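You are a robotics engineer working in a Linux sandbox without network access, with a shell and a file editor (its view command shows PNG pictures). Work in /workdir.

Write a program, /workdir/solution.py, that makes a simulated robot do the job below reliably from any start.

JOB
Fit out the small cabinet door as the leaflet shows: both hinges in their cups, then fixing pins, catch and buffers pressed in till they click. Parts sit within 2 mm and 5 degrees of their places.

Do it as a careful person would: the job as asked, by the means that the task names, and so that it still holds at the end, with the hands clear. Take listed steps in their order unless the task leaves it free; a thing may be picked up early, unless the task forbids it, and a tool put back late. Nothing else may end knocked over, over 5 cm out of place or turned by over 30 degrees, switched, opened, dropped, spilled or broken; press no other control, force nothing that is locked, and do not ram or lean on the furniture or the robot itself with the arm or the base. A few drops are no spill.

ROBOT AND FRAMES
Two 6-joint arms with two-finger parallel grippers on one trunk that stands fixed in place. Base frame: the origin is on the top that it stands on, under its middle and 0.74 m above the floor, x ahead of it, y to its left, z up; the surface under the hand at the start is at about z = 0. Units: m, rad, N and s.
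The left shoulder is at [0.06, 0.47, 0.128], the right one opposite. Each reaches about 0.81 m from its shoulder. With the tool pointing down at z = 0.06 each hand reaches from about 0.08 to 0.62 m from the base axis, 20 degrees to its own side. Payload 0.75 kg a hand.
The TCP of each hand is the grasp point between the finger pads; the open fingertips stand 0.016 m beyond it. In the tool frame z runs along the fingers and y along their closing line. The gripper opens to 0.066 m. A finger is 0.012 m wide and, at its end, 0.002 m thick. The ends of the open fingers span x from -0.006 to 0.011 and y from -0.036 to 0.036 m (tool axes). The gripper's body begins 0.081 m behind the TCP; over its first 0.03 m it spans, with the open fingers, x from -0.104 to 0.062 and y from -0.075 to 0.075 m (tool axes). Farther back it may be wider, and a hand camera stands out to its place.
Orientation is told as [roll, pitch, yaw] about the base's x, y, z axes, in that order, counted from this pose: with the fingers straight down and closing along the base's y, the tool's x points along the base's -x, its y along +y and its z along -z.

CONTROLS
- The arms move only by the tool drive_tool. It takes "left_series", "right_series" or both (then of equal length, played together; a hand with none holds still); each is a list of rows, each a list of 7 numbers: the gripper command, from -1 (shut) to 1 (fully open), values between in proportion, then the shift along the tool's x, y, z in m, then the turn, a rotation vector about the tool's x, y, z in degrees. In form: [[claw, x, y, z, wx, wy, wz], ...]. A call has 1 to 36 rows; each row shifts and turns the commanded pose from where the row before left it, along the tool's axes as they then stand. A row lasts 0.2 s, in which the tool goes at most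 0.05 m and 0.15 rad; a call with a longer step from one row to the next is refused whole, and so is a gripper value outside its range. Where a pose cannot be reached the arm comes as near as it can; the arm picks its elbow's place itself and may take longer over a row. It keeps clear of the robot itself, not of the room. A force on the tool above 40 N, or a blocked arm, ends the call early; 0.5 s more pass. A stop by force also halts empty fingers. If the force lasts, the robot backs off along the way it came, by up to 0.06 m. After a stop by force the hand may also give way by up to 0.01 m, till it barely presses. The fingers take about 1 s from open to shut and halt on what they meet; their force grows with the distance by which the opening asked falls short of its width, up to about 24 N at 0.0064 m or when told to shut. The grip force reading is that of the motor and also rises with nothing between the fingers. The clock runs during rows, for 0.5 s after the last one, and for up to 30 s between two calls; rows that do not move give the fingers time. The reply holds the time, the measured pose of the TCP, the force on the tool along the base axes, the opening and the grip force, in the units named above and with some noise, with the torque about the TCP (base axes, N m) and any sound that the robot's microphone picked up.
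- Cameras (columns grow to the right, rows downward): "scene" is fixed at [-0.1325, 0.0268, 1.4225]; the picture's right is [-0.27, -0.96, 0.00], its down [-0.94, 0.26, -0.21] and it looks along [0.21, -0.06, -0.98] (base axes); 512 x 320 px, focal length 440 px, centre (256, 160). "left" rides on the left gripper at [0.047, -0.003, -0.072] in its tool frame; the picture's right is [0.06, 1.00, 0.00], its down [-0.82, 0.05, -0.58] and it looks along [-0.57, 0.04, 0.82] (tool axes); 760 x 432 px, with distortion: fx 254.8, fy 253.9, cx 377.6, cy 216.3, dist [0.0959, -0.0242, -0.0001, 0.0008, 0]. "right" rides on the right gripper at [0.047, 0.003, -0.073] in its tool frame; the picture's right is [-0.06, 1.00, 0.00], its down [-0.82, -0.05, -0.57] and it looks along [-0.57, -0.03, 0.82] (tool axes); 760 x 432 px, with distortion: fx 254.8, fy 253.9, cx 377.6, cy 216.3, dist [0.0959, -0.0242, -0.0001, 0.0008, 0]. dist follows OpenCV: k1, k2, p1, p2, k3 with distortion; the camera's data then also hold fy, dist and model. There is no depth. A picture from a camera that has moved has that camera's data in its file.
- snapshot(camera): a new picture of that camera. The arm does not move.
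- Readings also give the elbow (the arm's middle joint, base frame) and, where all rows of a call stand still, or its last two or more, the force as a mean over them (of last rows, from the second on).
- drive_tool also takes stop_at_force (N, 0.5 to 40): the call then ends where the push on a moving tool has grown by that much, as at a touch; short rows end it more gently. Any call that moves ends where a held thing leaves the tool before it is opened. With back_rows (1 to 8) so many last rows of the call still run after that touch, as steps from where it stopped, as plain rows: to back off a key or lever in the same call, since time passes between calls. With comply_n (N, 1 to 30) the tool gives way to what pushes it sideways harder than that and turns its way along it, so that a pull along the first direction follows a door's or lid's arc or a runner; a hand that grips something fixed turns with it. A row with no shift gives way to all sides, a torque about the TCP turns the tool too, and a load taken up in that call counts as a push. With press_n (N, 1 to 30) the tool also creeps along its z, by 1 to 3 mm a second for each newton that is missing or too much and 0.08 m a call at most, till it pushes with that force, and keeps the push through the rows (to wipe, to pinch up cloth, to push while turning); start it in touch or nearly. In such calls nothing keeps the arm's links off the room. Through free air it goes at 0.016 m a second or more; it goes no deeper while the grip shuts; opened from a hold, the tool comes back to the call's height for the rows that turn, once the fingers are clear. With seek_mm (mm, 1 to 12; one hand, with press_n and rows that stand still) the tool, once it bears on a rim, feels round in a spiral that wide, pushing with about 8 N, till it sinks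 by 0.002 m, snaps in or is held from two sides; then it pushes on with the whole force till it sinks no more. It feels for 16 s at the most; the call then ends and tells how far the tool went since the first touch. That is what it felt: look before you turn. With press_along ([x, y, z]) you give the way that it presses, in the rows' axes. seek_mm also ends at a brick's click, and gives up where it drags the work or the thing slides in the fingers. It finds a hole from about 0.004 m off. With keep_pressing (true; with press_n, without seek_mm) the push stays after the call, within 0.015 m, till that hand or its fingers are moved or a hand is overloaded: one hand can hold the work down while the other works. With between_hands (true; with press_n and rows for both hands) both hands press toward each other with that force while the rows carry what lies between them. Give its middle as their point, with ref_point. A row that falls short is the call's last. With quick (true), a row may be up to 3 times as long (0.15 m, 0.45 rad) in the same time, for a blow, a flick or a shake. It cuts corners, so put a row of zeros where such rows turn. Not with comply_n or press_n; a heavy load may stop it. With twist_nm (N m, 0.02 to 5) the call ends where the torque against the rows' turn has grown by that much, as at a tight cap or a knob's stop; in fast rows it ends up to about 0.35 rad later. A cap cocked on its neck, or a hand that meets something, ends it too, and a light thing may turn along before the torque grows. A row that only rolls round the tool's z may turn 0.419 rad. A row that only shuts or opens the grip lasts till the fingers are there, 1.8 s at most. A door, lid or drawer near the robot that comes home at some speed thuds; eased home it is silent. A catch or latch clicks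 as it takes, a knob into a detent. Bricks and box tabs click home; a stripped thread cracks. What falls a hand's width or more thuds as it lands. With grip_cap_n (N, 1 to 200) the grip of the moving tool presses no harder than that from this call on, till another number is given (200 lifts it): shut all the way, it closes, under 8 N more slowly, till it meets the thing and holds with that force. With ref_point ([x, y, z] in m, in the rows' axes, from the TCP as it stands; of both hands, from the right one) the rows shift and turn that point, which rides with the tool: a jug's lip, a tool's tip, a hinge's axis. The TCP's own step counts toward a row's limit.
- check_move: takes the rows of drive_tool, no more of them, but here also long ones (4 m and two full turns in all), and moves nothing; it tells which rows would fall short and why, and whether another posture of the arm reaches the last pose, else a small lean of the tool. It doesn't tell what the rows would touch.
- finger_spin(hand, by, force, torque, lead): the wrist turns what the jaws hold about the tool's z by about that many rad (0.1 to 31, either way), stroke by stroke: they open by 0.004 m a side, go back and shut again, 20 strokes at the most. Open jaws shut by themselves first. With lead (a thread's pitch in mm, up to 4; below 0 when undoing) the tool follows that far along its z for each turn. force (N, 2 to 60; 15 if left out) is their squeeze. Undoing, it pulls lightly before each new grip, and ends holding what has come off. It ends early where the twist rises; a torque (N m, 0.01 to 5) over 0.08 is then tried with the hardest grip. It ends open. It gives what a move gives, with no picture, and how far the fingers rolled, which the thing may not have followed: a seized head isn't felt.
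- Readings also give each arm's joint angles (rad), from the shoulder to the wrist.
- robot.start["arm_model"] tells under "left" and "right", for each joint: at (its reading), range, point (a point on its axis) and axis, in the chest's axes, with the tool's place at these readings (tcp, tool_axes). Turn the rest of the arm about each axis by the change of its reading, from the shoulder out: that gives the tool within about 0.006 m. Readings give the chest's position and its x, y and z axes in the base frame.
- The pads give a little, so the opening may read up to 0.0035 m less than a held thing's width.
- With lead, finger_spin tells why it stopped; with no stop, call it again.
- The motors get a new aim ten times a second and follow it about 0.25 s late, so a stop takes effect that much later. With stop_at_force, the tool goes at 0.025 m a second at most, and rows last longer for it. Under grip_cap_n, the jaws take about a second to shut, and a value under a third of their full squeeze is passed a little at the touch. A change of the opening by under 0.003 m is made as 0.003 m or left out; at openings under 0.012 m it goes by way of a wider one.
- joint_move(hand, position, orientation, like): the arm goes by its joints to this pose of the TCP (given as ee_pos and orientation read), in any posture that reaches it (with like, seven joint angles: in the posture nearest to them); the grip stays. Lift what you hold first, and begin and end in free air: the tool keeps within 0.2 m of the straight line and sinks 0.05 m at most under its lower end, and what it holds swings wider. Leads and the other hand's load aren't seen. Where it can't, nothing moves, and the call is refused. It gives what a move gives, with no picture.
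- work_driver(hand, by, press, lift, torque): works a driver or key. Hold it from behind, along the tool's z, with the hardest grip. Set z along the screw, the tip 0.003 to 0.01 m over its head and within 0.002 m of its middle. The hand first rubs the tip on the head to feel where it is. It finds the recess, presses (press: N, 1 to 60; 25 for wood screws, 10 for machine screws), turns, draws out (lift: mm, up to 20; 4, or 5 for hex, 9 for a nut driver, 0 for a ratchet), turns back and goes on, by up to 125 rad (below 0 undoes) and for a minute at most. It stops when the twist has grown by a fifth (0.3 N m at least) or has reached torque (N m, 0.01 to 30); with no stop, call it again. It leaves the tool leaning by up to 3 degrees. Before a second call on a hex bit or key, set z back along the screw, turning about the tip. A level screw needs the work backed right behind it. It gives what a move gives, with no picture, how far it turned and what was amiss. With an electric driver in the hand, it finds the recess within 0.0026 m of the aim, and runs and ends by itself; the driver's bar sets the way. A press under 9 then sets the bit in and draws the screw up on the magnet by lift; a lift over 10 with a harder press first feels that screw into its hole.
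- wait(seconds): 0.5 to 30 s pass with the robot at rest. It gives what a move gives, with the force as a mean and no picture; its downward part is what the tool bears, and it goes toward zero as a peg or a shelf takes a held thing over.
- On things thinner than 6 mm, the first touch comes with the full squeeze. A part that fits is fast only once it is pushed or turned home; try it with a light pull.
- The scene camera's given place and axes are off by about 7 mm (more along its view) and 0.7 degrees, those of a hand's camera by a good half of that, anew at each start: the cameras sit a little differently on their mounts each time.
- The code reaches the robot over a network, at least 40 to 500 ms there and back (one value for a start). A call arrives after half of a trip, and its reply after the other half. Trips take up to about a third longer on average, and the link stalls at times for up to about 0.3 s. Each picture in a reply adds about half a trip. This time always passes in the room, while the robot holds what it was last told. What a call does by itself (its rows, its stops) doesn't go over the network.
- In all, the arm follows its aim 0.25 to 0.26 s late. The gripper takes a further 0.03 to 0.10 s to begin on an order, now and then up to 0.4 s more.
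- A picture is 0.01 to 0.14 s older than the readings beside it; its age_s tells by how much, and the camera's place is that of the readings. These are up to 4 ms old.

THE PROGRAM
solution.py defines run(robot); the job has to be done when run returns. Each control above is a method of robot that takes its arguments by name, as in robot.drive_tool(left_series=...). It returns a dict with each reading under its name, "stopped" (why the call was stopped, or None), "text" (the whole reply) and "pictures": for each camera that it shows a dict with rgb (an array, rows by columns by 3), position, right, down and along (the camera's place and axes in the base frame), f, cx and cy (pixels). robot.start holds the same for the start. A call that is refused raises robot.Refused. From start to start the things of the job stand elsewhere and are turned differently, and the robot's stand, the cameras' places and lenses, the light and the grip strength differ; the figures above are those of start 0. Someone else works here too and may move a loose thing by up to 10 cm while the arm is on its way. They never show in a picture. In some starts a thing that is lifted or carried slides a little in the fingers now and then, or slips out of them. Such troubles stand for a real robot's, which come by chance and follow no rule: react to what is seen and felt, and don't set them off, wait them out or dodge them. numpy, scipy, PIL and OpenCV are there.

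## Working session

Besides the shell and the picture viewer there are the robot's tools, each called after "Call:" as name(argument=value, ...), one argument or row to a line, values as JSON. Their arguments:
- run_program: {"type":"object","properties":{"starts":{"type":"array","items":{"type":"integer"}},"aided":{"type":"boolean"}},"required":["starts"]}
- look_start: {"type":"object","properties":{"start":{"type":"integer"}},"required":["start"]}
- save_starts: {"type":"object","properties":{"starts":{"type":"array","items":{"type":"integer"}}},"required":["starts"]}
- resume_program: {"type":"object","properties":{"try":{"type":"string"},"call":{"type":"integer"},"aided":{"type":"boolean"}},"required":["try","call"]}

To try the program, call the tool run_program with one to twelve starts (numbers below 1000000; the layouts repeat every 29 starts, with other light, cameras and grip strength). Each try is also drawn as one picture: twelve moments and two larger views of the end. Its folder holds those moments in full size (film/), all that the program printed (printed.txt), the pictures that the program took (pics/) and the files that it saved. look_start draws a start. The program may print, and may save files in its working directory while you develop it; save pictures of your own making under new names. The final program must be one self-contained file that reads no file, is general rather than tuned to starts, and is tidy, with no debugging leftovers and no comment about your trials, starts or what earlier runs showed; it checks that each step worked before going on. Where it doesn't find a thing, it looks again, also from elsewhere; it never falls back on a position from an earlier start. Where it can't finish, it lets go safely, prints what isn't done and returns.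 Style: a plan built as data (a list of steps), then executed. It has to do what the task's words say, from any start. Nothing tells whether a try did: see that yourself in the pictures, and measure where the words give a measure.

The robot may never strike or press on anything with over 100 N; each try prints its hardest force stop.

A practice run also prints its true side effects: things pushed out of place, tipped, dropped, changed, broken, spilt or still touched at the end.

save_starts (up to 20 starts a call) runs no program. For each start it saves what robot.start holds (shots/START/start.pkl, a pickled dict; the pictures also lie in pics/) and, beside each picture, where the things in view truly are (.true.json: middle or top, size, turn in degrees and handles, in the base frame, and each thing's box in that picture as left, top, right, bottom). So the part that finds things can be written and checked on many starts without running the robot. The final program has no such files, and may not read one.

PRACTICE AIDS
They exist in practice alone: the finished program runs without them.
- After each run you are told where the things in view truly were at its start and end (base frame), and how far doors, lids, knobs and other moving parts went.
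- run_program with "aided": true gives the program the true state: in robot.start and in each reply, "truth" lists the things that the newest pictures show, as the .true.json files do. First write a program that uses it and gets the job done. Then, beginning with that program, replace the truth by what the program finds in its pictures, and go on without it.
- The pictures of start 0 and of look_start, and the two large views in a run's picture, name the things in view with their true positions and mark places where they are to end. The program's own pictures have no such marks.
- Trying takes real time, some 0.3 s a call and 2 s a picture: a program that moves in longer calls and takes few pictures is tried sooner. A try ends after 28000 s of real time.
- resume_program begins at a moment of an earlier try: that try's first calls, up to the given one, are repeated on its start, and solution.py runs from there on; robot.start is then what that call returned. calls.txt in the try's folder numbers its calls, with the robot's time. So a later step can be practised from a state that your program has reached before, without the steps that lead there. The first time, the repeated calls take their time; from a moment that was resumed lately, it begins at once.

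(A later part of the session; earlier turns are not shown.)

```bash
cd /workdir && cat src/30_view.py src/40_door.py src/50_parts.py
```

```text
# ---------------------------------------------------------------- pictures

OPENING = 0.066
# A finger's sections from its base to its tip in the tool's axes, mm: z, x from and to, inner and outer face.
FINGER = np.array([(-81, -24, 22, 3, 24), (-55, -24, 31, 3, 24), (-47, -22, 29, 3, 23),
                   (-35, -18, 21, 3, 20), (16, -2.5, 8.5, 0, 1.5)])


@cache
def shut_finger(depths, across):
    sections = [[np.interp(z, FINGER[:, 0], column) for column in FINGER.T] for z in depths]
    return np.array([(x, y, z) for z, first, last, *faces in sections
                     for x in np.linspace(first, last, across) for y in faces]) * MM


def finger_points(width, side, depths, across=2):
    """Points on both faces of a finger at the given tool z (mm)."""
    return (shut_finger(depths, across) + Y * width / 2) * [1, side, 1]


def camera_pose(picture):
    left, _, right = np.linalg.svd(np.array([picture["right"], picture["down"], picture["along"]]).T)
    return frame(picture["position"], left @ right)


class View:
    """A hand camera's picture with the pose that it was taken from."""

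    def __init__(self, picture, pose, q, mount, width, white=(1, 1, 1)):
        self.rgb = (picture["rgb"] / white).astype(np.float32)
        self.focal = np.array([picture["f"], picture.get("fy", picture["f"])])
        self.centre = np.array([picture["cx"], picture["cy"]])
        self.distortion = np.array(picture.get("dist", np.zeros(5)), float)
        self.pose, self.q, self.mount, self.width = pose, q, mount, width

    def project(self, points, pose=None):
        """Pixels of points; those that the lens cannot see land far outside the picture."""
        pose = self.pose if pose is None else pose
        local = (points - pose[:3, 3]) @ pose[:3, :3]
        depth = np.maximum(local[..., 2], 0.005)
        x, y = local[..., 0] / depth, local[..., 1] / depth
        spread = np.minimum(x * x + y * y, 3.0)
        k1, k2, p1, p2, k3 = self.distortion
        gain = 1 + spread * (k1 + spread * (k2 + spread * k3))
        bent = np.stack([x * gain + 2 * p1 * x * y + p2 * (spread + 2 * x * x),
                         y * gain + 2 * p2 * x * y + p1 * (spread + 2 * y * y)], -1)
        return bent * self.focal + self.centre

    def on_level(self, pixel, height):
        """Where the ray through a pixel meets a horizontal plane."""
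        matrix = np.array([[self.focal[0], 0, self.centre[0]], [0, self.focal[1], self.centre[1]], [0, 0, 1]])
        flat = cv2.undistortPoints(np.array([[pixel]], float), matrix, self.distortion)[0, 0]
        ray = self.pose[:3, :3] @ np.r_[flat, 1]
        return self.pose[:3, 3] + ray * (height - self.pose[2, 3]) / min(ray[2], -1e-3)

    def filled(self, outlines, grow=0):
        """A mask of the picture with these outlines filled in and grown by some pixels."""
        mask = np.zeros(self.rgb.shape[:2], np.uint8)
        for outline in outlines:
            cv2.fillPoly(mask, [np.int32(np.clip(outline, -4000, 4000) * 16)], 1, shift=4)
        return cv2.dilate(mask, np.ones((2 * grow + 1,) * 2)).astype(np.float32)

    def around(self, points):
        """The outline of a convex body, from those of its points that are in front of the camera."""
        ahead = points[(points - self.pose[:3, 3]) @ self.pose[:3, 2] > 0.01]
        return cv2.convexHull(np.float32(self.project(ahead))) if len(ahead) else np.zeros((1, 1, 2))

    @cached_property
    def free(self):
        """1 where the hand's own fingers do not hide the scene."""
        sections = [self.project(finger_points(self.width, side, depths), self.mount)
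                    for side in (1, -1) for depths in ((16, -35), (-35, -47, -55, -81))]
        return 1 - self.filled([cv2.convexHull(np.float32(section)) for section in sections], 3)

    @cached_property
    def light(self):
        return cv2.GaussianBlur(self.rgb.mean(axis=2), (0, 0), 0.6)

    @cached_property
    def tints(self):
        red, green, blue = cv2.split(np.log(cv2.GaussianBlur(self.rgb, (0, 0), 1.0) + 6))
        return red - blue, red + blue - 2 * green

    @property
    def warmth(self):
        """High on all wood, near zero on grey things."""
        return self.tints[0]

    @property
    def redness(self):
        """Near zero on the table, above it on the catch, below it on the yellow racks."""
        return self.tints[1]


def sample(image, pixels, outside=np.nan):
    """Interpolated image values at an array of pixels."""
    flat = np.reshape(pixels, (-1, 2)).astype(np.float32)
    padded = np.resize(flat, (len(flat) // 1000 + 1, 1000, 2))
    values = cv2.remap(image, padded[..., 0], padded[..., 1], cv2.INTER_LINEAR, borderValue=(outside,) * 4)
    return values.reshape(-1, *image.shape[2:])[:len(flat)].reshape(np.shape(pixels)[:-1] + image.shape[2:])


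def saturation(rgb):
    return np.ptp(rgb, axis=-1) / (rgb.max(axis=-1) + 8)


# ---------------------------------------------------------------- the door
# Its axes: origin in the middle of its top face, x toward the hinge edge, z up.

DOOR_HALF = np.array([0.105, 0.150])
DOOR_TOP = 0.018
CUPS = [np.array([0.0826, y, 0]) for y in (0.090, -0.090)]
PIN_HOLES = [np.array([0.0716, y, 0]) for y in (0.116, 0.064, -0.116, -0.064)]
CATCH_HOLES = [np.array([-0.0816, y, 0]) for y in (0.016, -0.016)]
BUFFER_HOLES = [np.array([-0.0876, y, 0]) for y in (0.130, -0.130)]


def door_outline():
    """Points on the top face's edges and hole rims, with normals that lead off the face."""
    points, normals = [], []
    for along, across in ((0, 1), (1, 0)):
        for sign, offset in itertools.product((1, -1), np.arange(0.004, 2 * DOOR_HALF[along], 0.004)):
            normals.append(sign * np.eye(3)[across])
            points.append(normals[-1] * DOOR_HALF[across] + np.eye(3)[along] * (offset - DOOR_HALF[along]))
    rims = ((CUPS, 0.0184, 32), (PIN_HOLES, 0.0039, 12), (CATCH_HOLES, 0.0034, 12), (BUFFER_HOLES, 0.0049, 12))
    for centres, radius, count in rims:
        for centre, angle in itertools.product(centres, np.arange(count) * 2 * np.pi / count):
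            normals.append(-heading(angle))
            points.append(centre + radius * heading(angle))
    return np.array(points), np.array(normals)


DOOR_POINTS, DOOR_NORMALS = door_outline()
DOOR_RIM = np.concatenate([np.linspace(a, b, 20) for a, b in itertools.pairwise(
    np.array([(1, 1, 0), (-1, 1, 0), (-1, -1, 0), (1, -1, 0), (1, 1, 0)]) * np.r_[DOOR_HALF, 0])])


def over_door(door, place, margin=0.0):
    return bool(np.all(np.abs(carry(inverse(door), place)[:2]) < DOOR_HALF + margin))


def rough_door(view):
    """The door's pose that best matches the pale patch on the wood, and the share that matches."""
    coloured = saturation(view.rgb) > 0.24
    pale = (~coloured & (view.rgb.min(axis=2) > 110)).astype(np.float32) - coloured
    grid = np.stack(np.meshgrid(np.linspace(-1.2, 1.2, 18), np.linspace(-1.2, 1.2, 24), [0]), -1).reshape(-1, 3)
    sign = np.where(np.abs(grid).max(axis=1) < 1, 1.0, -1.0)
    grid[:, :2] *= DOOR_HALF
    best, best_score = None, -np.inf
    places = np.array(list(itertools.product(np.arange(0.2, 0.42, 0.006), np.arange(-0.16, 0.16, 0.006),
                                             [DOOR_TOP])))
    for yaw in np.arange(-15, 16, 3) * DEG:
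        scores = sample(pale, view.project(places[:, None] + grid @ rot(UP * yaw).T), 0) @ sign / len(grid)
        if scores.max() > best_score:
            best, best_score = frame(places[scores.argmax()], rot(UP * yaw)), scores.max()
    return best, best_score


def door_edges(view, pose, points, normals, reach):
    """Near each projected point: the step from the white face to wood, its normal, and if found."""
    pixels = view.project(points, pose)
    along = view.project(points + np.cross(UP, normals) * MM, pose) - pixels
    across = unit(along[:, ::-1] * [1, -1])
    across *= np.sign(np.sum(across * (view.project(points + normals * MM, pose) - pixels), axis=1))[:, None]
    offsets = np.arange(-reach - 3, reach + 3.1, 0.5)
    profile = sample(view.rgb, pixels[:, None] + offsets[:, None] * across[:, None])
    white, colour = profile.min(axis=2), saturation(profile)
    step = white[:, 4:-8] - white[:, 8:-4]
    plausible = ((colour[:, :-12] < 0.2) & (colour[:, 12:] > 0.27)
                 & (white[:, :-12] > 70) & (white[:, 12:] < 0.75 * white[:, :-12]))
    score = np.nan_to_num(np.where(plausible, step, 0))
    peak = np.clip(score.argmax(axis=1), 1, step.shape[1] - 2)
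    rows = np.arange(len(points))
    before, top, after = (step[rows, peak + k] for k in (-1, 0, 1))
    found = (score[rows, peak] > 15) & (top >= before) & (top >= after)
    offset = offsets[6:-6][peak] + 0.25 * (before - after) / (before - 2 * top + after - 1e-6)
    return pixels + across * offset[:, None], across, found


def sight_door(view, door, shift, turn, hidden=()):
    """Measure the camera's pose on the door, given how far off it may be and the outlines that hide the door.

    Gives the pose, the information that the picture holds on it, and the number of edge points.
    """
    points, normals = carry(door, DOOR_POINTS), DOOR_NORMALS @ door[:3, :3].T
    shown = sample(view.free * (1 - view.filled(hidden, 4)), view.project(points), 1) > 0.5
    points, normals = points[shown], normals[shown]
    prior = np.diag(np.r_[[shift] * 3, [turn] * 3, 0.3] ** -2.0)
    widest = np.clip(2.5 * view.focal[0] * (turn + shift / max(view.pose[2, 3], 0.08)), 4, 36)
    pose, bloom = view.pose, 0.0
    for reach in np.round(np.geomspace(widest, 2.5, int(2 + widest / 7))):
        edges, across, found = door_edges(view, pose, points, normals, reach)
        if found.sum() < 12:
            return view.pose, np.zeros((6, 6)), 0
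        edges, across, seen = edges[found], across[found], points[found]
        for tolerance in reach / np.array([2, 3.5, 5, 6.5]):
            miss, slope = gradient(lambda d: np.sum((view.project(seen, nudged(pose, d[:6])) - edges) * across,
                                                    axis=1) + bloom + d[6], 7)
            trust = 1 / (1 + (miss / tolerance) ** 2) / max(0.4, tolerance) ** 2
            information = slope.T @ (slope * trust[:, None])
            strayed = np.r_[twist_between(view.pose, pose), bloom]
            step = -np.linalg.solve(information + prior, slope.T @ (trust * miss) + prior @ strayed)
            pose, bloom = nudged(pose, step[:6]), bloom + step[6]
    coupled = information[:6, 6]
    information = information[:6, :6] - np.outer(coupled, coupled) / (information[6, 6] + prior[6, 6])
    return pose, information, int(np.sum(np.abs(miss) < 0.7))


# ---------------------------------------------------------------- the parts
# A part's axes: z runs up out of its hole, and the origin is in the face that it is seated on.

@dataclass(eq=False)
class Grip:
    """Where the fingers can close on a part, in millimetres, and how well it holds there."""
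    centre: tuple
    axis: np.ndarray
    width: float
    merit: float = 1.0


@dataclass(eq=False)
class Kind:
    name: str
    solids: list            # convex pieces, as points
    rests: list             # the ways that it lies on a level face, as turns; the usual one first
    grips: list             # the first one is the one that it is fitted with
    leans: tuple            # the hand's lean in degrees when it takes the part to fit it
    symmetry: int = 1       # in how many turns about its z it looks the same
    faces: list = None      # the pieces that show in a picture, where others mirror the table
    marks: list = ()        # round marks and holes on those faces
    colour: str = "grey"
    tone: tuple = (0, 9)    # how light it looks against the door's white

    def __post_init__(self):
        self.faces = self.faces or self.solids
        self.points = np.concatenate(self.solids)
        self.boxes = np.array([[solid.min(axis=0), solid.max(axis=0)] for solid in self.solids])
        self.corners = np.concatenate([block(*box.T / MM) for box in self.boxes])
        self.middle = (self.points.min(axis=0) + self.points.max(axis=0)) / 2
        self.radius = np.linalg.norm(self.points - self.middle, axis=1).max()
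        self.depth, self.top = -self.points[:, 2].min(), self.points[:, 2].max()

    def lying(self, place, yaw, rest=0):
        """The pose with its middle over a place on a level face."""
        axes = rot(UP * yaw) @ self.rests[rest]
        lift = -np.min(self.points @ axes[2])
        return frame(place + UP * lift - (axes @ self.middle) * [1, 1, 0], axes)

    def righted(self, pose):
        """Of the poses that look the same, the one whose x points most nearly up."""
        step = 2 * np.pi / self.symmetry
        return pose @ frame(axes=rot(UP * step * np.round(bearing(pose[2]) / step)))


ON_SIDE = rot(-Y * np.pi / 2)
FLANGE = np.concatenate([turned([(4.3, 0), (4.3, 2)], x, y, 12) for x in (-15.8, -6.4) for y in (-30.3, 30.3)])
HINGE = Kind("hinge", [turned([(17.5, -11.5), (17.5, 0)]), FLANGE, block((3.6, 55.4), (-8.1, 8.1), (4, 18.8))],
             rests=[np.eye(3), rot(Y * 24 * DEG)],
             grips=[Grip((23, 0, 13), Y, 16.2), Grip((36, 0, 13), Y, 16.2, 0.6)], leans=(25, 33, 18, 40),
             faces=[block((3.6, 55.4), (-8.1, 8.1), [18.8]), FLANGE],
             marks=[turned([(3.6, 2)], -11, y) for y in (26, -26)] + [turned([(3.9, 18.8)], x) for x in (27.5, 45.4)])
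PIN = Kind("pin", [turned([(6, 0), (6, 9), (5.3, 10)]), turned([(3, 0), (3, -9.5), (1.1, -12.6)])],
           rests=[ON_SIDE], grips=[Grip((0, 0, 6), Y, 12), Grip((0, 0, -1.3), UP, 22.6, 0.4)], leans=(52, 49),
           symmetry=360, colour="black", tone=(0, 0.32))
BUFFER = Kind("buffer", [turned([(7.5, 0), (7.5, 8.6), (4, 10.5)]), turned([(4, 0), (4, -7), (2.5, -9)])],
              rests=[ON_SIDE], grips=[Grip((0, 0, 5.5), Y, 15), Grip((0, 0, 0.75), UP, 19.5, 0.5)], leans=(52, 49),
              symmetry=360, tone=(0.36, 0.85))
CATCH = Kind("catch", [block((-8, 8), (-23, 23), (0, 12.4))]
             + [turned([(2.5, 0), (2.5, -7), (0.8, -10)], 0, y) for y in (16, -16)],
             rests=[ON_SIDE], grips=[Grip((0, 0, 7), Y, 46), Grip((0, 0, 6.2), UP, 12.4), Grip((0, 0, 6.2), X, 16)],
             leans=(52, 49), symmetry=2, colour="red")
KINDS = [HINGE, CATCH, BUFFER, PIN]


@dataclass(eq=False)
class Part:
    kind: Kind
    pose: np.ndarray
    match: float = 0.0      # the share of its outline that the pictures bore out

    @property
    def place(self):
        return carry(self.pose, self.kind.middle)

    @property
    def bottom(self):
        return carry(self.pose, self.kind.points)[:, 2].min()


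def hull(pixels):
    """Indices of the points on their convex outline, in the order that keeps it on the right."""
    return cv2.convexHull(np.float32(pixels), returnPoints=False)[:, 0]


def outline(view, kind, pose):
    """Points of a part that lie on an edge in the picture, and the edge's outward direction there."""
    rings = [piece[hull(view.project(carry(pose, piece)))] for piece in [*kind.faces, *kind.marks]]
    corners = [view.project(carry(pose, ring)) for ring in rings]
    sides = [np.roll(ring, -1, axis=0) - ring for ring in corners]
    normals = [unit(side[:, ::-1] * [1, -1]) for side in sides]
    points, across = [], []
    for index, ring in enumerate(rings):
        lengths = np.r_[0, np.cumsum(np.linalg.norm(sides[index], axis=1))]
        count = int(np.clip(lengths[-1] / 2.5, 8, 90))
        at = np.interp((np.arange(count) + 0.5) / count * lengths[-1], lengths, np.arange(len(lengths)))
        first, share = np.minimum(at.astype(int), len(ring) - 1), at[:, None] % 1
        spots = ring[first] * (1 - share) + np.roll(ring, -1, axis=0)[first] * share
        beyond = view.project(carry(pose, spots)) + normals[index][first]
        shown = np.ones(count, bool)
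        for other in range(len(kind.faces) if index < len(kind.faces) else 0):
            depth = np.einsum("nmi,mi->nm", beyond[:, None] - corners[other], normals[other]).max(axis=1)
            shown &= (depth > 0.5) | (other == index)
        points.append(spots[shown])
        across.append(normals[index][first][shown])
    return np.concatenate(points), np.concatenate(across)


def part_edges(view, kind, pixels, across, reach):
    """Near each pixel of an outline: the offset of the clearest edge, its strength, and if it is in view."""
    offsets = np.arange(-reach - 1.5, reach + 1.6, 0.5)
    spots = pixels[:, None] + offsets[:, None] * across[:, None]
    light, tint = sample(view.light, spots, 0), sample(-2.5 * view.redness if kind.colour == "red" else view.warmth, spots, 0)
    step = (light[:, 4:] - light[:, :-4]) / (light.mean(axis=1, keepdims=True) + 15)
    step = (step if kind.colour == "black" else np.abs(step)) + 1.2 * (tint[:, 4:] - tint[:, :-4])
    rows = np.arange(len(pixels))
    peak = 1 + np.argmax(step[:, 1:-1] * (1 - 0.4 * (offsets[3:-3] / reach) ** 2), axis=1)
    before, top, after = (step[rows, peak + k] for k in (-1, 0, 1))
    offset = offsets[2:-2][peak] + np.clip(0.25 * (before - after) / np.minimum(before - 2 * top + after, -1e-6), -0.5, 0.5)
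    return offset, top, sample(view.free, pixels, 0) > 0.99


def fit_part(views, kind, pose, spread, reach=4.0):
    """Bring a pose onto the edges in some views; spread is how far it may be off, as a 6 x 6 root."""
    guess, bloom = pose, 0.0
    prior = np.diag(np.r_[np.zeros(6), 0.4 ** -2])
    prior[:6, :6] = np.linalg.inv(spread @ spread.T)
    for reach in np.round(np.geomspace(reach, 2, 2 + int(reach / 2)) * 2) / 2:
        seen = []
        for view in views:
            points, across = outline(view, kind, pose)
            pixels = view.project(carry(pose, points))
            offset, strength, shown = part_edges(view, kind, pixels, across, reach)
            seen.append((view, points[shown], (pixels + offset[:, None] * across)[shown], across[shown],
                         ramp(strength[shown], 0.03, 0.12), shown.mean()))

        def misses(change):
            moved = nudged(pose, change[:6])
            return np.concatenate([np.sum((view.project(carry(moved, points)) - edges) * across, axis=1)
                                   for view, points, edges, across, *_ in seen]) + bloom + change[6]

        clear = np.concatenate([entry[4] for entry in seen])
        if len(clear) < 8:
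            return Part(kind, guess)
        for tolerance in reach / np.array([2, 3, 4]):
            miss, slope = gradient(misses, 7)
            trust = 0.5 * clear / (1 + (miss / tolerance) ** 2) / tolerance ** 2
            step = -np.linalg.solve(slope.T @ (slope * trust[:, None]) + prior,
                                    slope.T @ (trust * miss) + prior @ np.r_[twist_between(guess, pose), bloom])
            pose, bloom = nudged(pose, step[:6]), bloom + step[6]
    in_view = max(entry[5] for entry in seen)
    return Part(kind, pose, np.mean(clear * (np.abs(miss) < 1.0)) * ramp(in_view, 0.2, 0.8))


def silhouette(view, kind, pose):
    return [cv2.convexHull(np.float32(view.project(carry(pose, face)))) for face in kind.faces]


def likeness(view, kind, on_door):
    """For each pixel, from 0 to 1, how much it looks like this kind of part and not like what lies under it."""
    if kind.colour == "red":
        return ramp(view.redness, 0.04, 0.10) * view.free
    white = cv2.morphologyEx(view.light, cv2.MORPH_CLOSE, np.ones((61, 61)))
    stands_out = ramp(view.light / (white + 1), 0.93, 0.78)
    if kind is HINGE:
        rough = cv2.morphologyEx(view.light, cv2.MORPH_GRADIENT, np.ones((3, 3))) / (white + 1)
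        stands_out = cv2.morphologyEx(ramp(rough, 0.04, 0.08) * on_door * view.free, cv2.MORPH_CLOSE, np.ones((15, 15)))
    grey = ramp(view.warmth, 0.32, 0.16) * ramp(view.redness, -0.14, -0.08)
    return (grey * np.where(on_door, stands_out, 1) * view.free).astype(np.float32)


def edge_field(light):
    """The edges' directions as doubled angles, so that their sign does not count."""
    slope = (cv2.Sobel(light, -1, 1, 0) + 1j * cv2.Sobel(light, -1, 0, 1)) / 8
    doubled = (slope / (np.abs(slope) + 1e-6)) ** 2 * ramp(np.abs(slope) / (light + 15), 0.01, 0.04)
    return cv2.GaussianBlur(np.dstack([doubled.real, doubled.imag]).astype(np.float32), (0, 0), 1.5)


def match_blob(view, kind, features, box, level):
    """The lying poses that best explain the patch in a box of the picture, each with its score."""
    centre = box[:2] + box[2:] / 2
    found = []
    for rest, yaw in itertools.product(range(len(kind.rests)), np.arange(0, 360, 10 if kind is HINGE else 15) * DEG):
        pose = kind.lying(UP * level, yaw, rest)
        height = carry(pose, np.concatenate(kind.faces).mean(axis=0))[2]
        start = view.on_level(centre, height)
        pose = shifted(pose, start * [1, 1, 0])
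        shapes = silhouette(view, kind, pose)
        corners = np.concatenate(shapes)[:, 0]
        low = np.floor(corners.min(axis=0)) - 5
        size = np.int32(corners.max(axis=0) - low + 6)
        if size.max() > 360:
            continue
        inside = np.zeros(size[::-1], np.float32)
        for shape in shapes:
            cv2.fillPoly(inside, [np.int32((shape - low) * 16)], 1, shift=4)
        around = cv2.dilate(inside, np.ones((7, 7))) - inside
        edges = edge_field(100 * inside + 50)
        template = np.dstack([inside / inside.sum() - 0.7 * around / around.sum(), 0.6 * edges / np.sum(edges ** 2)])
        play = np.int32(np.abs(box[2:] - size + 10) / 2 + 0.12 * size + 2)
        window = cv2.warpAffine(features, np.c_[np.eye(2), play - low], tuple(size + 2 * play), flags=cv2.INTER_NEAREST)
        _, score, _, shift = cv2.minMaxLoc(cv2.matchTemplate(window, template, cv2.TM_CCORR))
        found.append((score, shifted(pose, view.on_level(centre + shift - play, height) - start)))
    return sorted(found, key=lambda entry: -entry[0])


def resemblance(view, part, like):
    """How well the pixels within a part's outline suit it, from 0 to 1."""
    shapes = silhouette(view, part.kind, part.pose)
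    inside = view.filled(shapes) * view.free > 0
    around = (view.filled(shapes, 14) - view.filled(shapes, 6)) * view.free > 0
    if not inside.any() or not around.any():
        return 0.0
    white = view.light * np.where(view.warmth > 0.2, np.where(view.redness < -0.05, 1.4, 2.2), 1)
    tone = np.median(view.light[inside]) / (np.percentile(white[around], 65) + 1)
    darkest, lightest = part.kind.tone
    return (ramp(like[inside].mean(), 0.3, 0.7)
            * ramp(tone, darkest - 0.15, darkest) * ramp(tone, lightest + 0.15, lightest))


def best_first(parts):
    """Parts by how well they match; a hinge comes before the small parts that its pieces resemble."""
    return sorted(parts, key=lambda part: -part.match - 0.3 * (part.kind is HINGE))


def distinct(parts):
    """Of parts that take up the same room, only the first."""
    def clash(first, second):
        return (np.linalg.norm((first.place - second.place)[:2]) < 0.009
                or box_distance(carry(inverse(first.pose), second.place[None]), first.kind.boxes)[0] < 0.004)

    kept = []
    for part in parts:
        if not any(clash(other, part) for other in kept):
            kept.append(part)
    return kept


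def levelled(part, level):
    """The part lying flat on a level face where it nearly does; else None."""
    for rest in part.kind.rests:
        tilt = np.cross(part.pose[:3, :3] @ rest[2], UP)
        pose = nudged(part.pose, np.r_[0, 0, 0, tilt])
        pose = shifted(pose, part.place - carry(pose, part.kind.middle))
        gap = Part(part.kind, pose).bottom - level
        if np.linalg.norm(tilt) * part.kind.radius < 0.0025 and abs(gap) < 0.0025:
            return shifted(pose, -UP * gap)
    return None


def find_parts(view, door, wanted, kinds=KINDS):
    """The parts that lie loose in a view, at places for which wanted(place) holds."""
    on_door = view.filled([view.around(carry(door, DOOR_RIM))], 2)
    edges = edge_field(view.light) * view.free[..., None]
    found = []
    for kind in kinds:
        like = likeness(view, kind, on_door)
        joined = cv2.morphologyEx(np.uint8(like > 0.6), cv2.MORPH_CLOSE, np.ones((9, 9) if kind is HINGE else (1, 1)))
        joined = cv2.morphologyEx(joined, cv2.MORPH_OPEN, np.ones((4, 4)))
        for *box, area in cv2.connectedComponentsWithStats(joined)[2][1:]:
            box = np.array(box, float)
            centre = box[:2] + box[2:] / 2
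            level = DOOR_TOP if over_door(door, view.on_level(centre, DOOR_TOP)) else 0.0
            place = view.on_level(centre, level + 0.008)
            usual = sum(map(cv2.contourArea, silhouette(view, kind, kind.lying(place - UP * 0.008, 0))))
            if not 0.2 < area / (usual + 1) < 4 or not wanted(place):
                continue
            for _ in range(1 + int(area / usual / 1.3)):
                tried = [fit_part([view], kind, pose, leeway(4, 1, 4, 10), 5 if kind is HINGE else 3)
                         for score, pose in match_blob(view, kind, np.dstack([like, edges]), box, level)[:3]
                         if score > 0.45]
                tried = [Part(kind, part.pose, part.match * resemblance(view, part, like)) for part in tried]
                part = max(tried, key=lambda part: part.match, default=None)
                if part is None or part.match < 0.4:
                    break
                like = like * (1 - view.filled(silhouette(view, kind, part.pose), 1))
                found.append(part)
    return distinct(best_first(found))
```

```bash
cd /workdir && cat src/60_bench.py src/70_plan.py
```

```text
# ---------------------------------------------------------------- the bench

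CELL = 0.002
GROUND = np.stack(np.meshgrid(np.arange(-0.1, 0.72, CELL), np.arange(-0.76, 0.76, CELL), [0.0],
                              indexing="ij"), -1)[:, :, 0]
RACK_TOP = 0.018
LEAFLET_HALF = np.array([0.0965, 0.21])
LEAFLET_TOP = 0.265
TRUNK = [(0.05, 0.008), (0.045, 2.0)]           # round bodies, as radius and height
ARM_FOOT = [(0.102, 0.008), (0.07, 0.17)]
LINK_RADII = np.array([0.045, 0.04, 0.04, 0.04, 0.04, 0.045, 0.04, 0.032])
FINGER_DEPTHS = (16, 13, 9, 4, -2, -9, -17, -26, -35, -47, -55, -68, -81)
# The gripper's rail, its motor block and its camera, as balls in the tool's axes.
BODY = np.vstack([np.insert(block((-32, 0, 32), np.linspace(-75, 75, 9), (-81, -115)), 3, 0.004, axis=1),
                  np.insert(block((-104, -88, -70, -50), (-25, -8, 8, 25), (-81, -108, -135)), 3, 0.004, axis=1),
                  np.array([[56, -8, -85, 17], [56, 8, -85, 17]]) * MM])


def on_ground(image, points):
    return sample(image, (points[..., 1::-1] - GROUND[0, 0, 1::-1]) / CELL, 0)


def opened(mask, width):
    return cv2.morphologyEx(np.uint8(mask), cv2.MORPH_OPEN, np.ones((width, width)))


def convex_patches(mask, smallest):
    """A mask with its small patches left out and the others filled to their convex outlines."""
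    filled = np.zeros(mask.shape, np.uint8)
    for contour in cv2.findContours(mask, cv2.RETR_EXTERNAL, cv2.CHAIN_APPROX_SIMPLE)[0]:
        if cv2.contourArea(contour) >= smallest:
            cv2.fillPoly(filled, [cv2.convexHull(contour)], 1)
    return filled > 0


def outside(mask):
    """For each cell of the ground, how far it lies outside a mask; below 0 within it."""
    cells = ndimage.distance_transform_edt(~mask) - ndimage.distance_transform_edt(mask)
    return np.float32(CELL * (cells - 0.5 * np.sign(cells)))


def beside_or_above(aside, above):
    return np.hypot(np.maximum(aside, 0), np.maximum(above, 0)) + np.minimum(np.maximum(aside, above), 0)


class Bench:
    """What stands and lies on the table, as far as it has been seen."""

    def __init__(self, door, arms):
        self.door = door
        self.posts = np.array([(0, 0, *body) for body in TRUNK]
                              + [(*arm.shoulder[:2], *body) for arm in arms for body in ARM_FOOT])
        self.loose, self.fitted = [], []
        self.votes = np.zeros((3, *GROUND.shape[:2]))
        self.leaflet = door @ frame([DOOR_HALF[0] + LEAFLET_HALF[0] + 0.01, 0, -DOOR_TOP])
        self.leaflet_width = 0.34
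        self.from_racks = np.ones(GROUND.shape[:2], np.float32)
        self.from_walls = outside(np.abs(GROUND[..., 1]) > 0.58)

    def add(self, view):
        """Let a picture vote on which cells are bare table and which are racks."""
        yellow = np.float32((view.warmth > 0.3) & (view.redness < -0.05))
        wood = np.float32((view.warmth > 0.25) & (view.redness > -0.08))
        foot, top = view.project(GROUND + UP * 0.002), view.project(GROUND + UP * 0.012)
        steep = view.pose[2, 3] / np.linalg.norm(GROUND - view.pose[:3, 3], axis=2)
        weight = sample(view.free, foot, 0) * sample(view.free, top, 0) * steep ** 8
        self.votes += weight * np.array([np.ones_like(weight), sample(wood, foot, 0),
                                         sample(yellow, foot, 0) * sample(yellow, top, 0)])

    def map_out(self):
        """Turn the votes into racks, walls and the leaflet's place."""
        seen = self.votes[0] > 1e-4
        wood, yellow = self.votes[1:] / (self.votes[0] + 1e-9) > 0.5
        self.from_racks = outside(convex_patches(opened(yellow, 3), 20) & (self.from_rim(GROUND) > 0))
        nearest_seen = tuple(ndimage.distance_transform_edt(~seen, return_distances=False, return_indices=True))
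        covered = opened(~(wood | yellow)[nearest_seen], 21) > 0
        walls = covered & (np.abs(GROUND[..., 1]) > 0.5) & (GROUND[..., 0] > 0.22)
        walls[GROUND[:, 0, 0] <= 0.22] = walls[np.abs(GROUND[:, 0, 0] - 0.25).argmin()]
        self.from_walls = outside(walls | (np.abs(GROUND[..., 1]) > 0.72))
        self.find_leaflet(np.float32(covered) - 0.5)

    def find_leaflet(self, covered):
        """Match the front half of its foot to the covered patch behind the door."""
        grid = np.stack(np.meshgrid(np.arange(-0.021, 0.1, 0.006), np.arange(-0.249, 0.25, 0.006), [0]), -1)
        grid = grid.reshape(-1, 3)
        sign = np.where((grid[:, 0] > 0) & (np.abs(grid[:, 1]) < LEAFLET_HALF[1]), 1.0, -1.0)
        grid[:, 0] -= LEAFLET_HALF[0]
        best = np.r_[self.leaflet[:2, 3] + [0.05, 0], 0]
        for reach in (1.0, 0.2, 0.05):
            tried = best + np.array(list(itertools.product(np.linspace(-reach, reach, 11), repeat=3))) * [0.08, 0.2, 0.3]
            scores = [on_ground(covered, carry(frame([x, y, 0], rot(UP * yaw)), grid)) @ sign for x, y, yaw in tried]
            best = tried[np.argmax(scores)]
        self.leaflet, self.leaflet_width = frame([*best[:2], 0], rot(UP * best[2])), LEAFLET_HALF[1]

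    def from_rim(self, points):
        """How far points lie outside the door's outline."""
        return np.max(np.abs(carry(inverse(self.door), points)[..., :2]) - DOOR_HALF, axis=-1)

    def level(self, points):
        """The height of the face under points."""
        return np.where(self.from_rim(points) < 0, DOOR_TOP, 0.0)

    def from_leaflet(self, points):
        x, y, z = np.abs(carry(inverse(self.leaflet), points)).T
        slope = unit(np.array([LEAFLET_TOP, LEAFLET_HALF[0]]))
        return beside_or_above(y - self.leaflet_width,
                               np.maximum((x - LEAFLET_HALF[0]) * slope[0] + z * slope[1], z - LEAFLET_TOP))

    def from_tall(self, points):
        """How far points are from the walls and the leaflet, less a margin."""
        return np.minimum(on_ground(self.from_walls, points), self.from_leaflet(points)) - 0.004

    def from_robot(self, points):
        """How far points are from the robot's trunk and the feet of its arms."""
        aside = np.linalg.norm(points[:, None, :2] - self.posts[:, :2], axis=2) - self.posts[:, 2]
        return beside_or_above(aside, points[:, 2:] - self.posts[:, 3]).min(axis=1)

    def from_low(self, points, ignore=()):
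        """How far points are from the racks, the door's sides and the parts."""
        rim = self.from_rim(points)
        distance = np.minimum(beside_or_above(on_ground(self.from_racks, points), points[:, 2] - RACK_TOP),
                              np.where(rim > 0, beside_or_above(rim, points[:, 2] - DOOR_TOP), 1))
        for part in self.loose + self.fitted:
            near = np.linalg.norm(points - part.place, axis=1) < part.kind.radius + 0.04
            if near.any() and part not in ignore:
                apart = box_distance(carry(inverse(part.pose), points[near]), part.kind.boxes)
                distance[near] = np.minimum(distance[near], apart)
        return distance

    def bodies(self):
        """The leaflet and the robot's fixed pieces, each as points on a convex body."""
        heights = np.linspace(0, 1, 12)
        leaflet = np.array([(side * (1 - up) * LEAFLET_HALF[0], y * LEAFLET_HALF[1], up * LEAFLET_TOP)
                            for side in (1, -1) for y in np.linspace(-1, 1, 9) for up in heights])
        return [carry(self.leaflet, leaflet)] + [turned([(radius, min(top, 400) * up) for up in heights], x, y)
                                                 for x, y, radius, top in self.posts / MM]

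    def could_lie(self, place):
        """Whether a loose part could be at this place."""
        point = np.r_[place[:2], 0.004][None]
        return -0.03 < place[0] < 0.66 and self.from_tall(point)[0] > 0.002 and self.from_robot(point)[0] > 0.002

    def clearance(self, arm, q, width, held=None, ignore=()):
        """How much room the arm has to spare; its fingertips may come close to the face under them."""
        elbow, wrist, tool = arm.links(q)
        corner = arm.shoulder + rot(UP * q[0]) @ rot(Y * q[1]) @ UP * arm.upper * np.cos(arm.crook)
        links = np.vstack([np.linspace(elbow, wrist, 6), (wrist + tool[:3, 3] - 0.13 * tool[:3, 2]) / 2, corner])
        links = carry(arm.base_error(arm.calibration), links)
        spare = np.min(np.minimum(self.from_tall(links), links[:, 2] - 0.03) - LINK_RADII)

        fingers = np.concatenate([finger_points(width, side, FINGER_DEPTHS, 4) for side in (1, -1)])
        load = carry(held.pose, held.kind.corners) if held else np.zeros((0, 3))
        points = carry(arm.true_pose(q), np.concatenate([fingers, load, BODY[:, :3]]))
        points[:len(fingers), 2] += 0.004 * (fingers[:, 2] > 0.008)
        distance = np.min([points[:, 2] - self.level(points), self.from_tall(points), self.from_robot(points),
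                           self.from_low(points, ignore)], axis=0)
        return min(spare, np.min(distance - np.r_[np.zeros(len(fingers) + len(load)), BODY[:, 3]]))


# ---------------------------------------------------------------- choosing poses and ways

HOVER = 0.022               # how far over its work the hand stops to look
RELEASE_GAP = 0.004
# Bends of the shoulder and the elbow that lift a way over what is under it, the smallest first.
DETOURS = sorted((np.array([0, shoulder, elbow, 0, 0, 0]) for shoulder in (0, -0.07, -0.15, -0.3, -0.5, 0.15)
                  for elbow in (0, -0.08, -0.18, -0.35, -0.6, 0.2)), key=np.linalg.norm)


def ranked(options):
    """The options that have a score above zero in their first place, the best first."""
    return sorted((option for option in options if option[0] > 0), key=lambda option: -option[0])


def fingertip_height(tool, width):
    return min(carry(tool, finger_points(width, side, (16,)))[:, 2].min() for side in (1, -1))


@dataclass(eq=False)
class Hold:
    """One way for an arm to take a part."""
    arm: Arm
    grip: Grip
    flip: int
    lean: float
    gap: float

    @property
    def opening(self):
        return self.grip.width * MM + 2 * self.gap

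    def tool(self, part):
        across = self.flip * part.pose[:3, :3] @ self.grip.axis
        down = unit(across[2] * across - UP)
        axes = np.c_[np.cross(across, down), across, down] @ rot(-Y * self.lean)
        contact = np.array([3 + 4 * self.lean, 0, 10]) * MM
        tool = frame(carry(part.pose, np.array(self.grip.centre) * MM) - axes @ contact, axes)
        return shifted(tool, UP * max(0, part.bottom + 0.0012 - fingertip_height(tool, self.opening)))

    def held(self, part):
        """The part in the tool's axes."""
        return Part(part.kind, inverse(self.tool(part)) @ part.pose)


class Planner:
    """Lists what the arms can do on the bench, the easiest way first."""

    def __init__(self, bench, arms):
        self.bench, self.arms = bench, arms

    def ease(self, arm, tool, width, rise=0.0, ignore=(), room=0.006):
        """From 0 to 1, how freely the arm takes a pose, and the one that much over it."""
        joints = [arm.joints_for(shifted(tool, UP * height)) for height in {0.0, rise}]
        slack = ramp(min(map(arm.slack, joints)), 0.01, 0.15)
        return slack and np.sqrt(slack) * ramp(min(self.bench.clearance(arm, q, width, ignore=ignore)
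                                                   for q in joints), 0.0005, room)

    def route(self, arm, goal, width, held=None):
        """The lowest way to some joint positions that keeps clear of things; None where there is none."""
        def room(q):
            return self.bench.clearance(arm, q, width, held) if arm.slack(q) > -0.04 else -1.0

        shares = np.linspace(0, 1, 2 * len(arm.joint_line(arm.q, goal)) + 6)
        line = arm.q + shares[:, None] * (goal - arm.q)
        arch = np.sin(np.pi * shares) ** 0.8
        ends = np.interp(shares, [0, 0.15, 0.85, 1], [min(room(arm.q), 0.012), 0.012, 0.012, min(room(goal), 0.012)])
        for give, detour in itertools.product((0.002, 0.008), DETOURS):
            path = line + arch[:, None] * detour
            if all(room(path[k]) > ends[k] - give for k in np.argsort(-arch)):
                return arm.in_rows(path)
        return None

    def viewpoints(self, place, distance, arms, wish):
        """Tool poses that show a place from some distance; wish(arm, axes, ray) rates each from 0 to 1."""
        options = []
        for arm, azimuth, lean in itertools.product(arms, range(0, 360, 20), (12, 0, -12, -24, -36, -48, 25)):
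            axes = tool_axes(bearing(place - arm.shoulder) + azimuth * DEG, lean * DEG)
            ray = axes @ rot(-Y * 12 * DEG) @ UP
            tool = frame(place - distance * ray - axes @ arm.mount()[:3, 3], axes)
            rating = wish(arm, axes, ray)
            options.append((rating and rating * self.ease(arm, tool, OPENING, room=0.015), arm, tool))
        return ranked(options)

    def pickings(self, part, holds):
        return ranked((hold.grip.merit * self.ease(hold.arm, hold.tool(part), hold.opening, HOVER), hold)
                      for hold in holds)

    def fetchings(self, part):
        """Ways to take a part in order to move it."""
        level = [grip for grip in part.kind.grips if abs(part.pose[2, :3] @ grip.axis) < 0.6]
        holds = [Hold(arm, grip, flip, lean * DEG, gap * MM) for arm, grip, flip, lean, gap in itertools.product(
            self.arms, level, (1, -1), (0, 12, -12, 24, -24, 36, -34, 48), (6.5, 4, 2.5))]
        return ranked((score * np.cos(hold.lean) ** 2, hold) for score, hold in self.pickings(part, holds))

    def seatings(self, arm, held, seat, width, ignore=()):
        """Ways to bring a held part to its seat, each as the seat's pose turned to suit."""
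        options = []
        for turn in np.arange(0, 360, max(15, 360 // held.kind.symmetry)) * DEG:
            goal = seat @ frame(axes=rot(UP * turn))
            tool = goal @ inverse(held.pose)
            tool = shifted(tool, UP * stop_height(tool, goal))
            options.append((self.ease(arm, tool, width + 2 * RELEASE_GAP, 0.03, ignore), goal))
        return ranked(options)

    def fitting_holds(self, part, seat):
        """The holds in which an arm can bring a part of this kind to a seat."""
        options = []
        for arm, (rank, lean) in itertools.product(self.arms, enumerate(part.kind.leans)):
            hold = Hold(arm, part.kind.grips[0], 1, lean * DEG, 0.0065)
            ways = self.seatings(arm, hold.held(Part(part.kind, part.kind.lying(np.zeros(3), 0))), seat,
                                 hold.grip.width * MM, [part])
            options.append((ways[0][0] * 0.9 ** rank if ways else 0, hold))
        return ranked(options)

    def spots(self, part, holds):
        """Free poses on the door for a part to lie in, rated by how well one of the holds takes it there."""
        options = []
        for x, y in itertools.product((-0.01, -0.04, 0.015), (0, -0.055, 0.055)):
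            lying = [Part(part.kind, self.bench.door @ part.kind.lying(np.array([x, y, 0]), yaw))
                     for yaw in np.arange(0, 360, 15) * DEG]
            scores = np.array([max((score * self.ease(hold.arm, hold.tool(spot), hold.opening, HOVER, [part])
                                    for score, hold in holds[:2]), default=0) for spot in lying])
            for spot, score in zip(lying, ndimage.minimum_filter1d(scores, 3, mode="wrap") + 0.3 * scores):
                room = self.bench.from_low(carry(spot.pose, spot.kind.corners), [part]).min()
                options.append(((score + 0.02) * ramp(room, 0.004, 0.02) * (1 - np.hypot(x, y)), spot.pose))
        return ranked(options)

    def placings(self, arm, held, width, spots, ignore=()):
        """Ways to lay a held part down in one of the spots."""
        options = [(0, None)]
        for score, spot in spots:
            if score > 0.7 * max(option[0] for option in options):
                tool = spot @ inverse(held.pose)
                options.append((score * self.ease(arm, tool, width + 2 * RELEASE_GAP, HOVER, ignore), spot))
        return ranked(options)

    def pressings(self, top):
        """Tool poses with the shut fingertips on a point."""
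        options = []
        for arm, azimuth, lean, side in itertools.product(self.arms, range(0, 360, 30), (0, 12, 24), (0, 12, -12, 24, -24)):
            axes = tool_axes(azimuth * DEG, lean * DEG, side * DEG)
            tool = frame(top - axes @ (np.array([3 + 4.5 * min(lean / 12, 1), 0, 16]) * MM), axes)
            upright = (-axes[2, 2]) ** 6 * (1 - 0.01 * lean)
            options.append((upright * self.ease(arm, shifted(tool, UP * 0.004), 0.0, 0.03), arm, tool))
        return ranked(options)


def stop_height(tool, seat):
    """How far short of its seat a part has to be let go, for the fingertips to stay off the face."""
    return max(0.0, seat[2, 3] + 0.0012 - fingertip_height(tool, 0.02))
```

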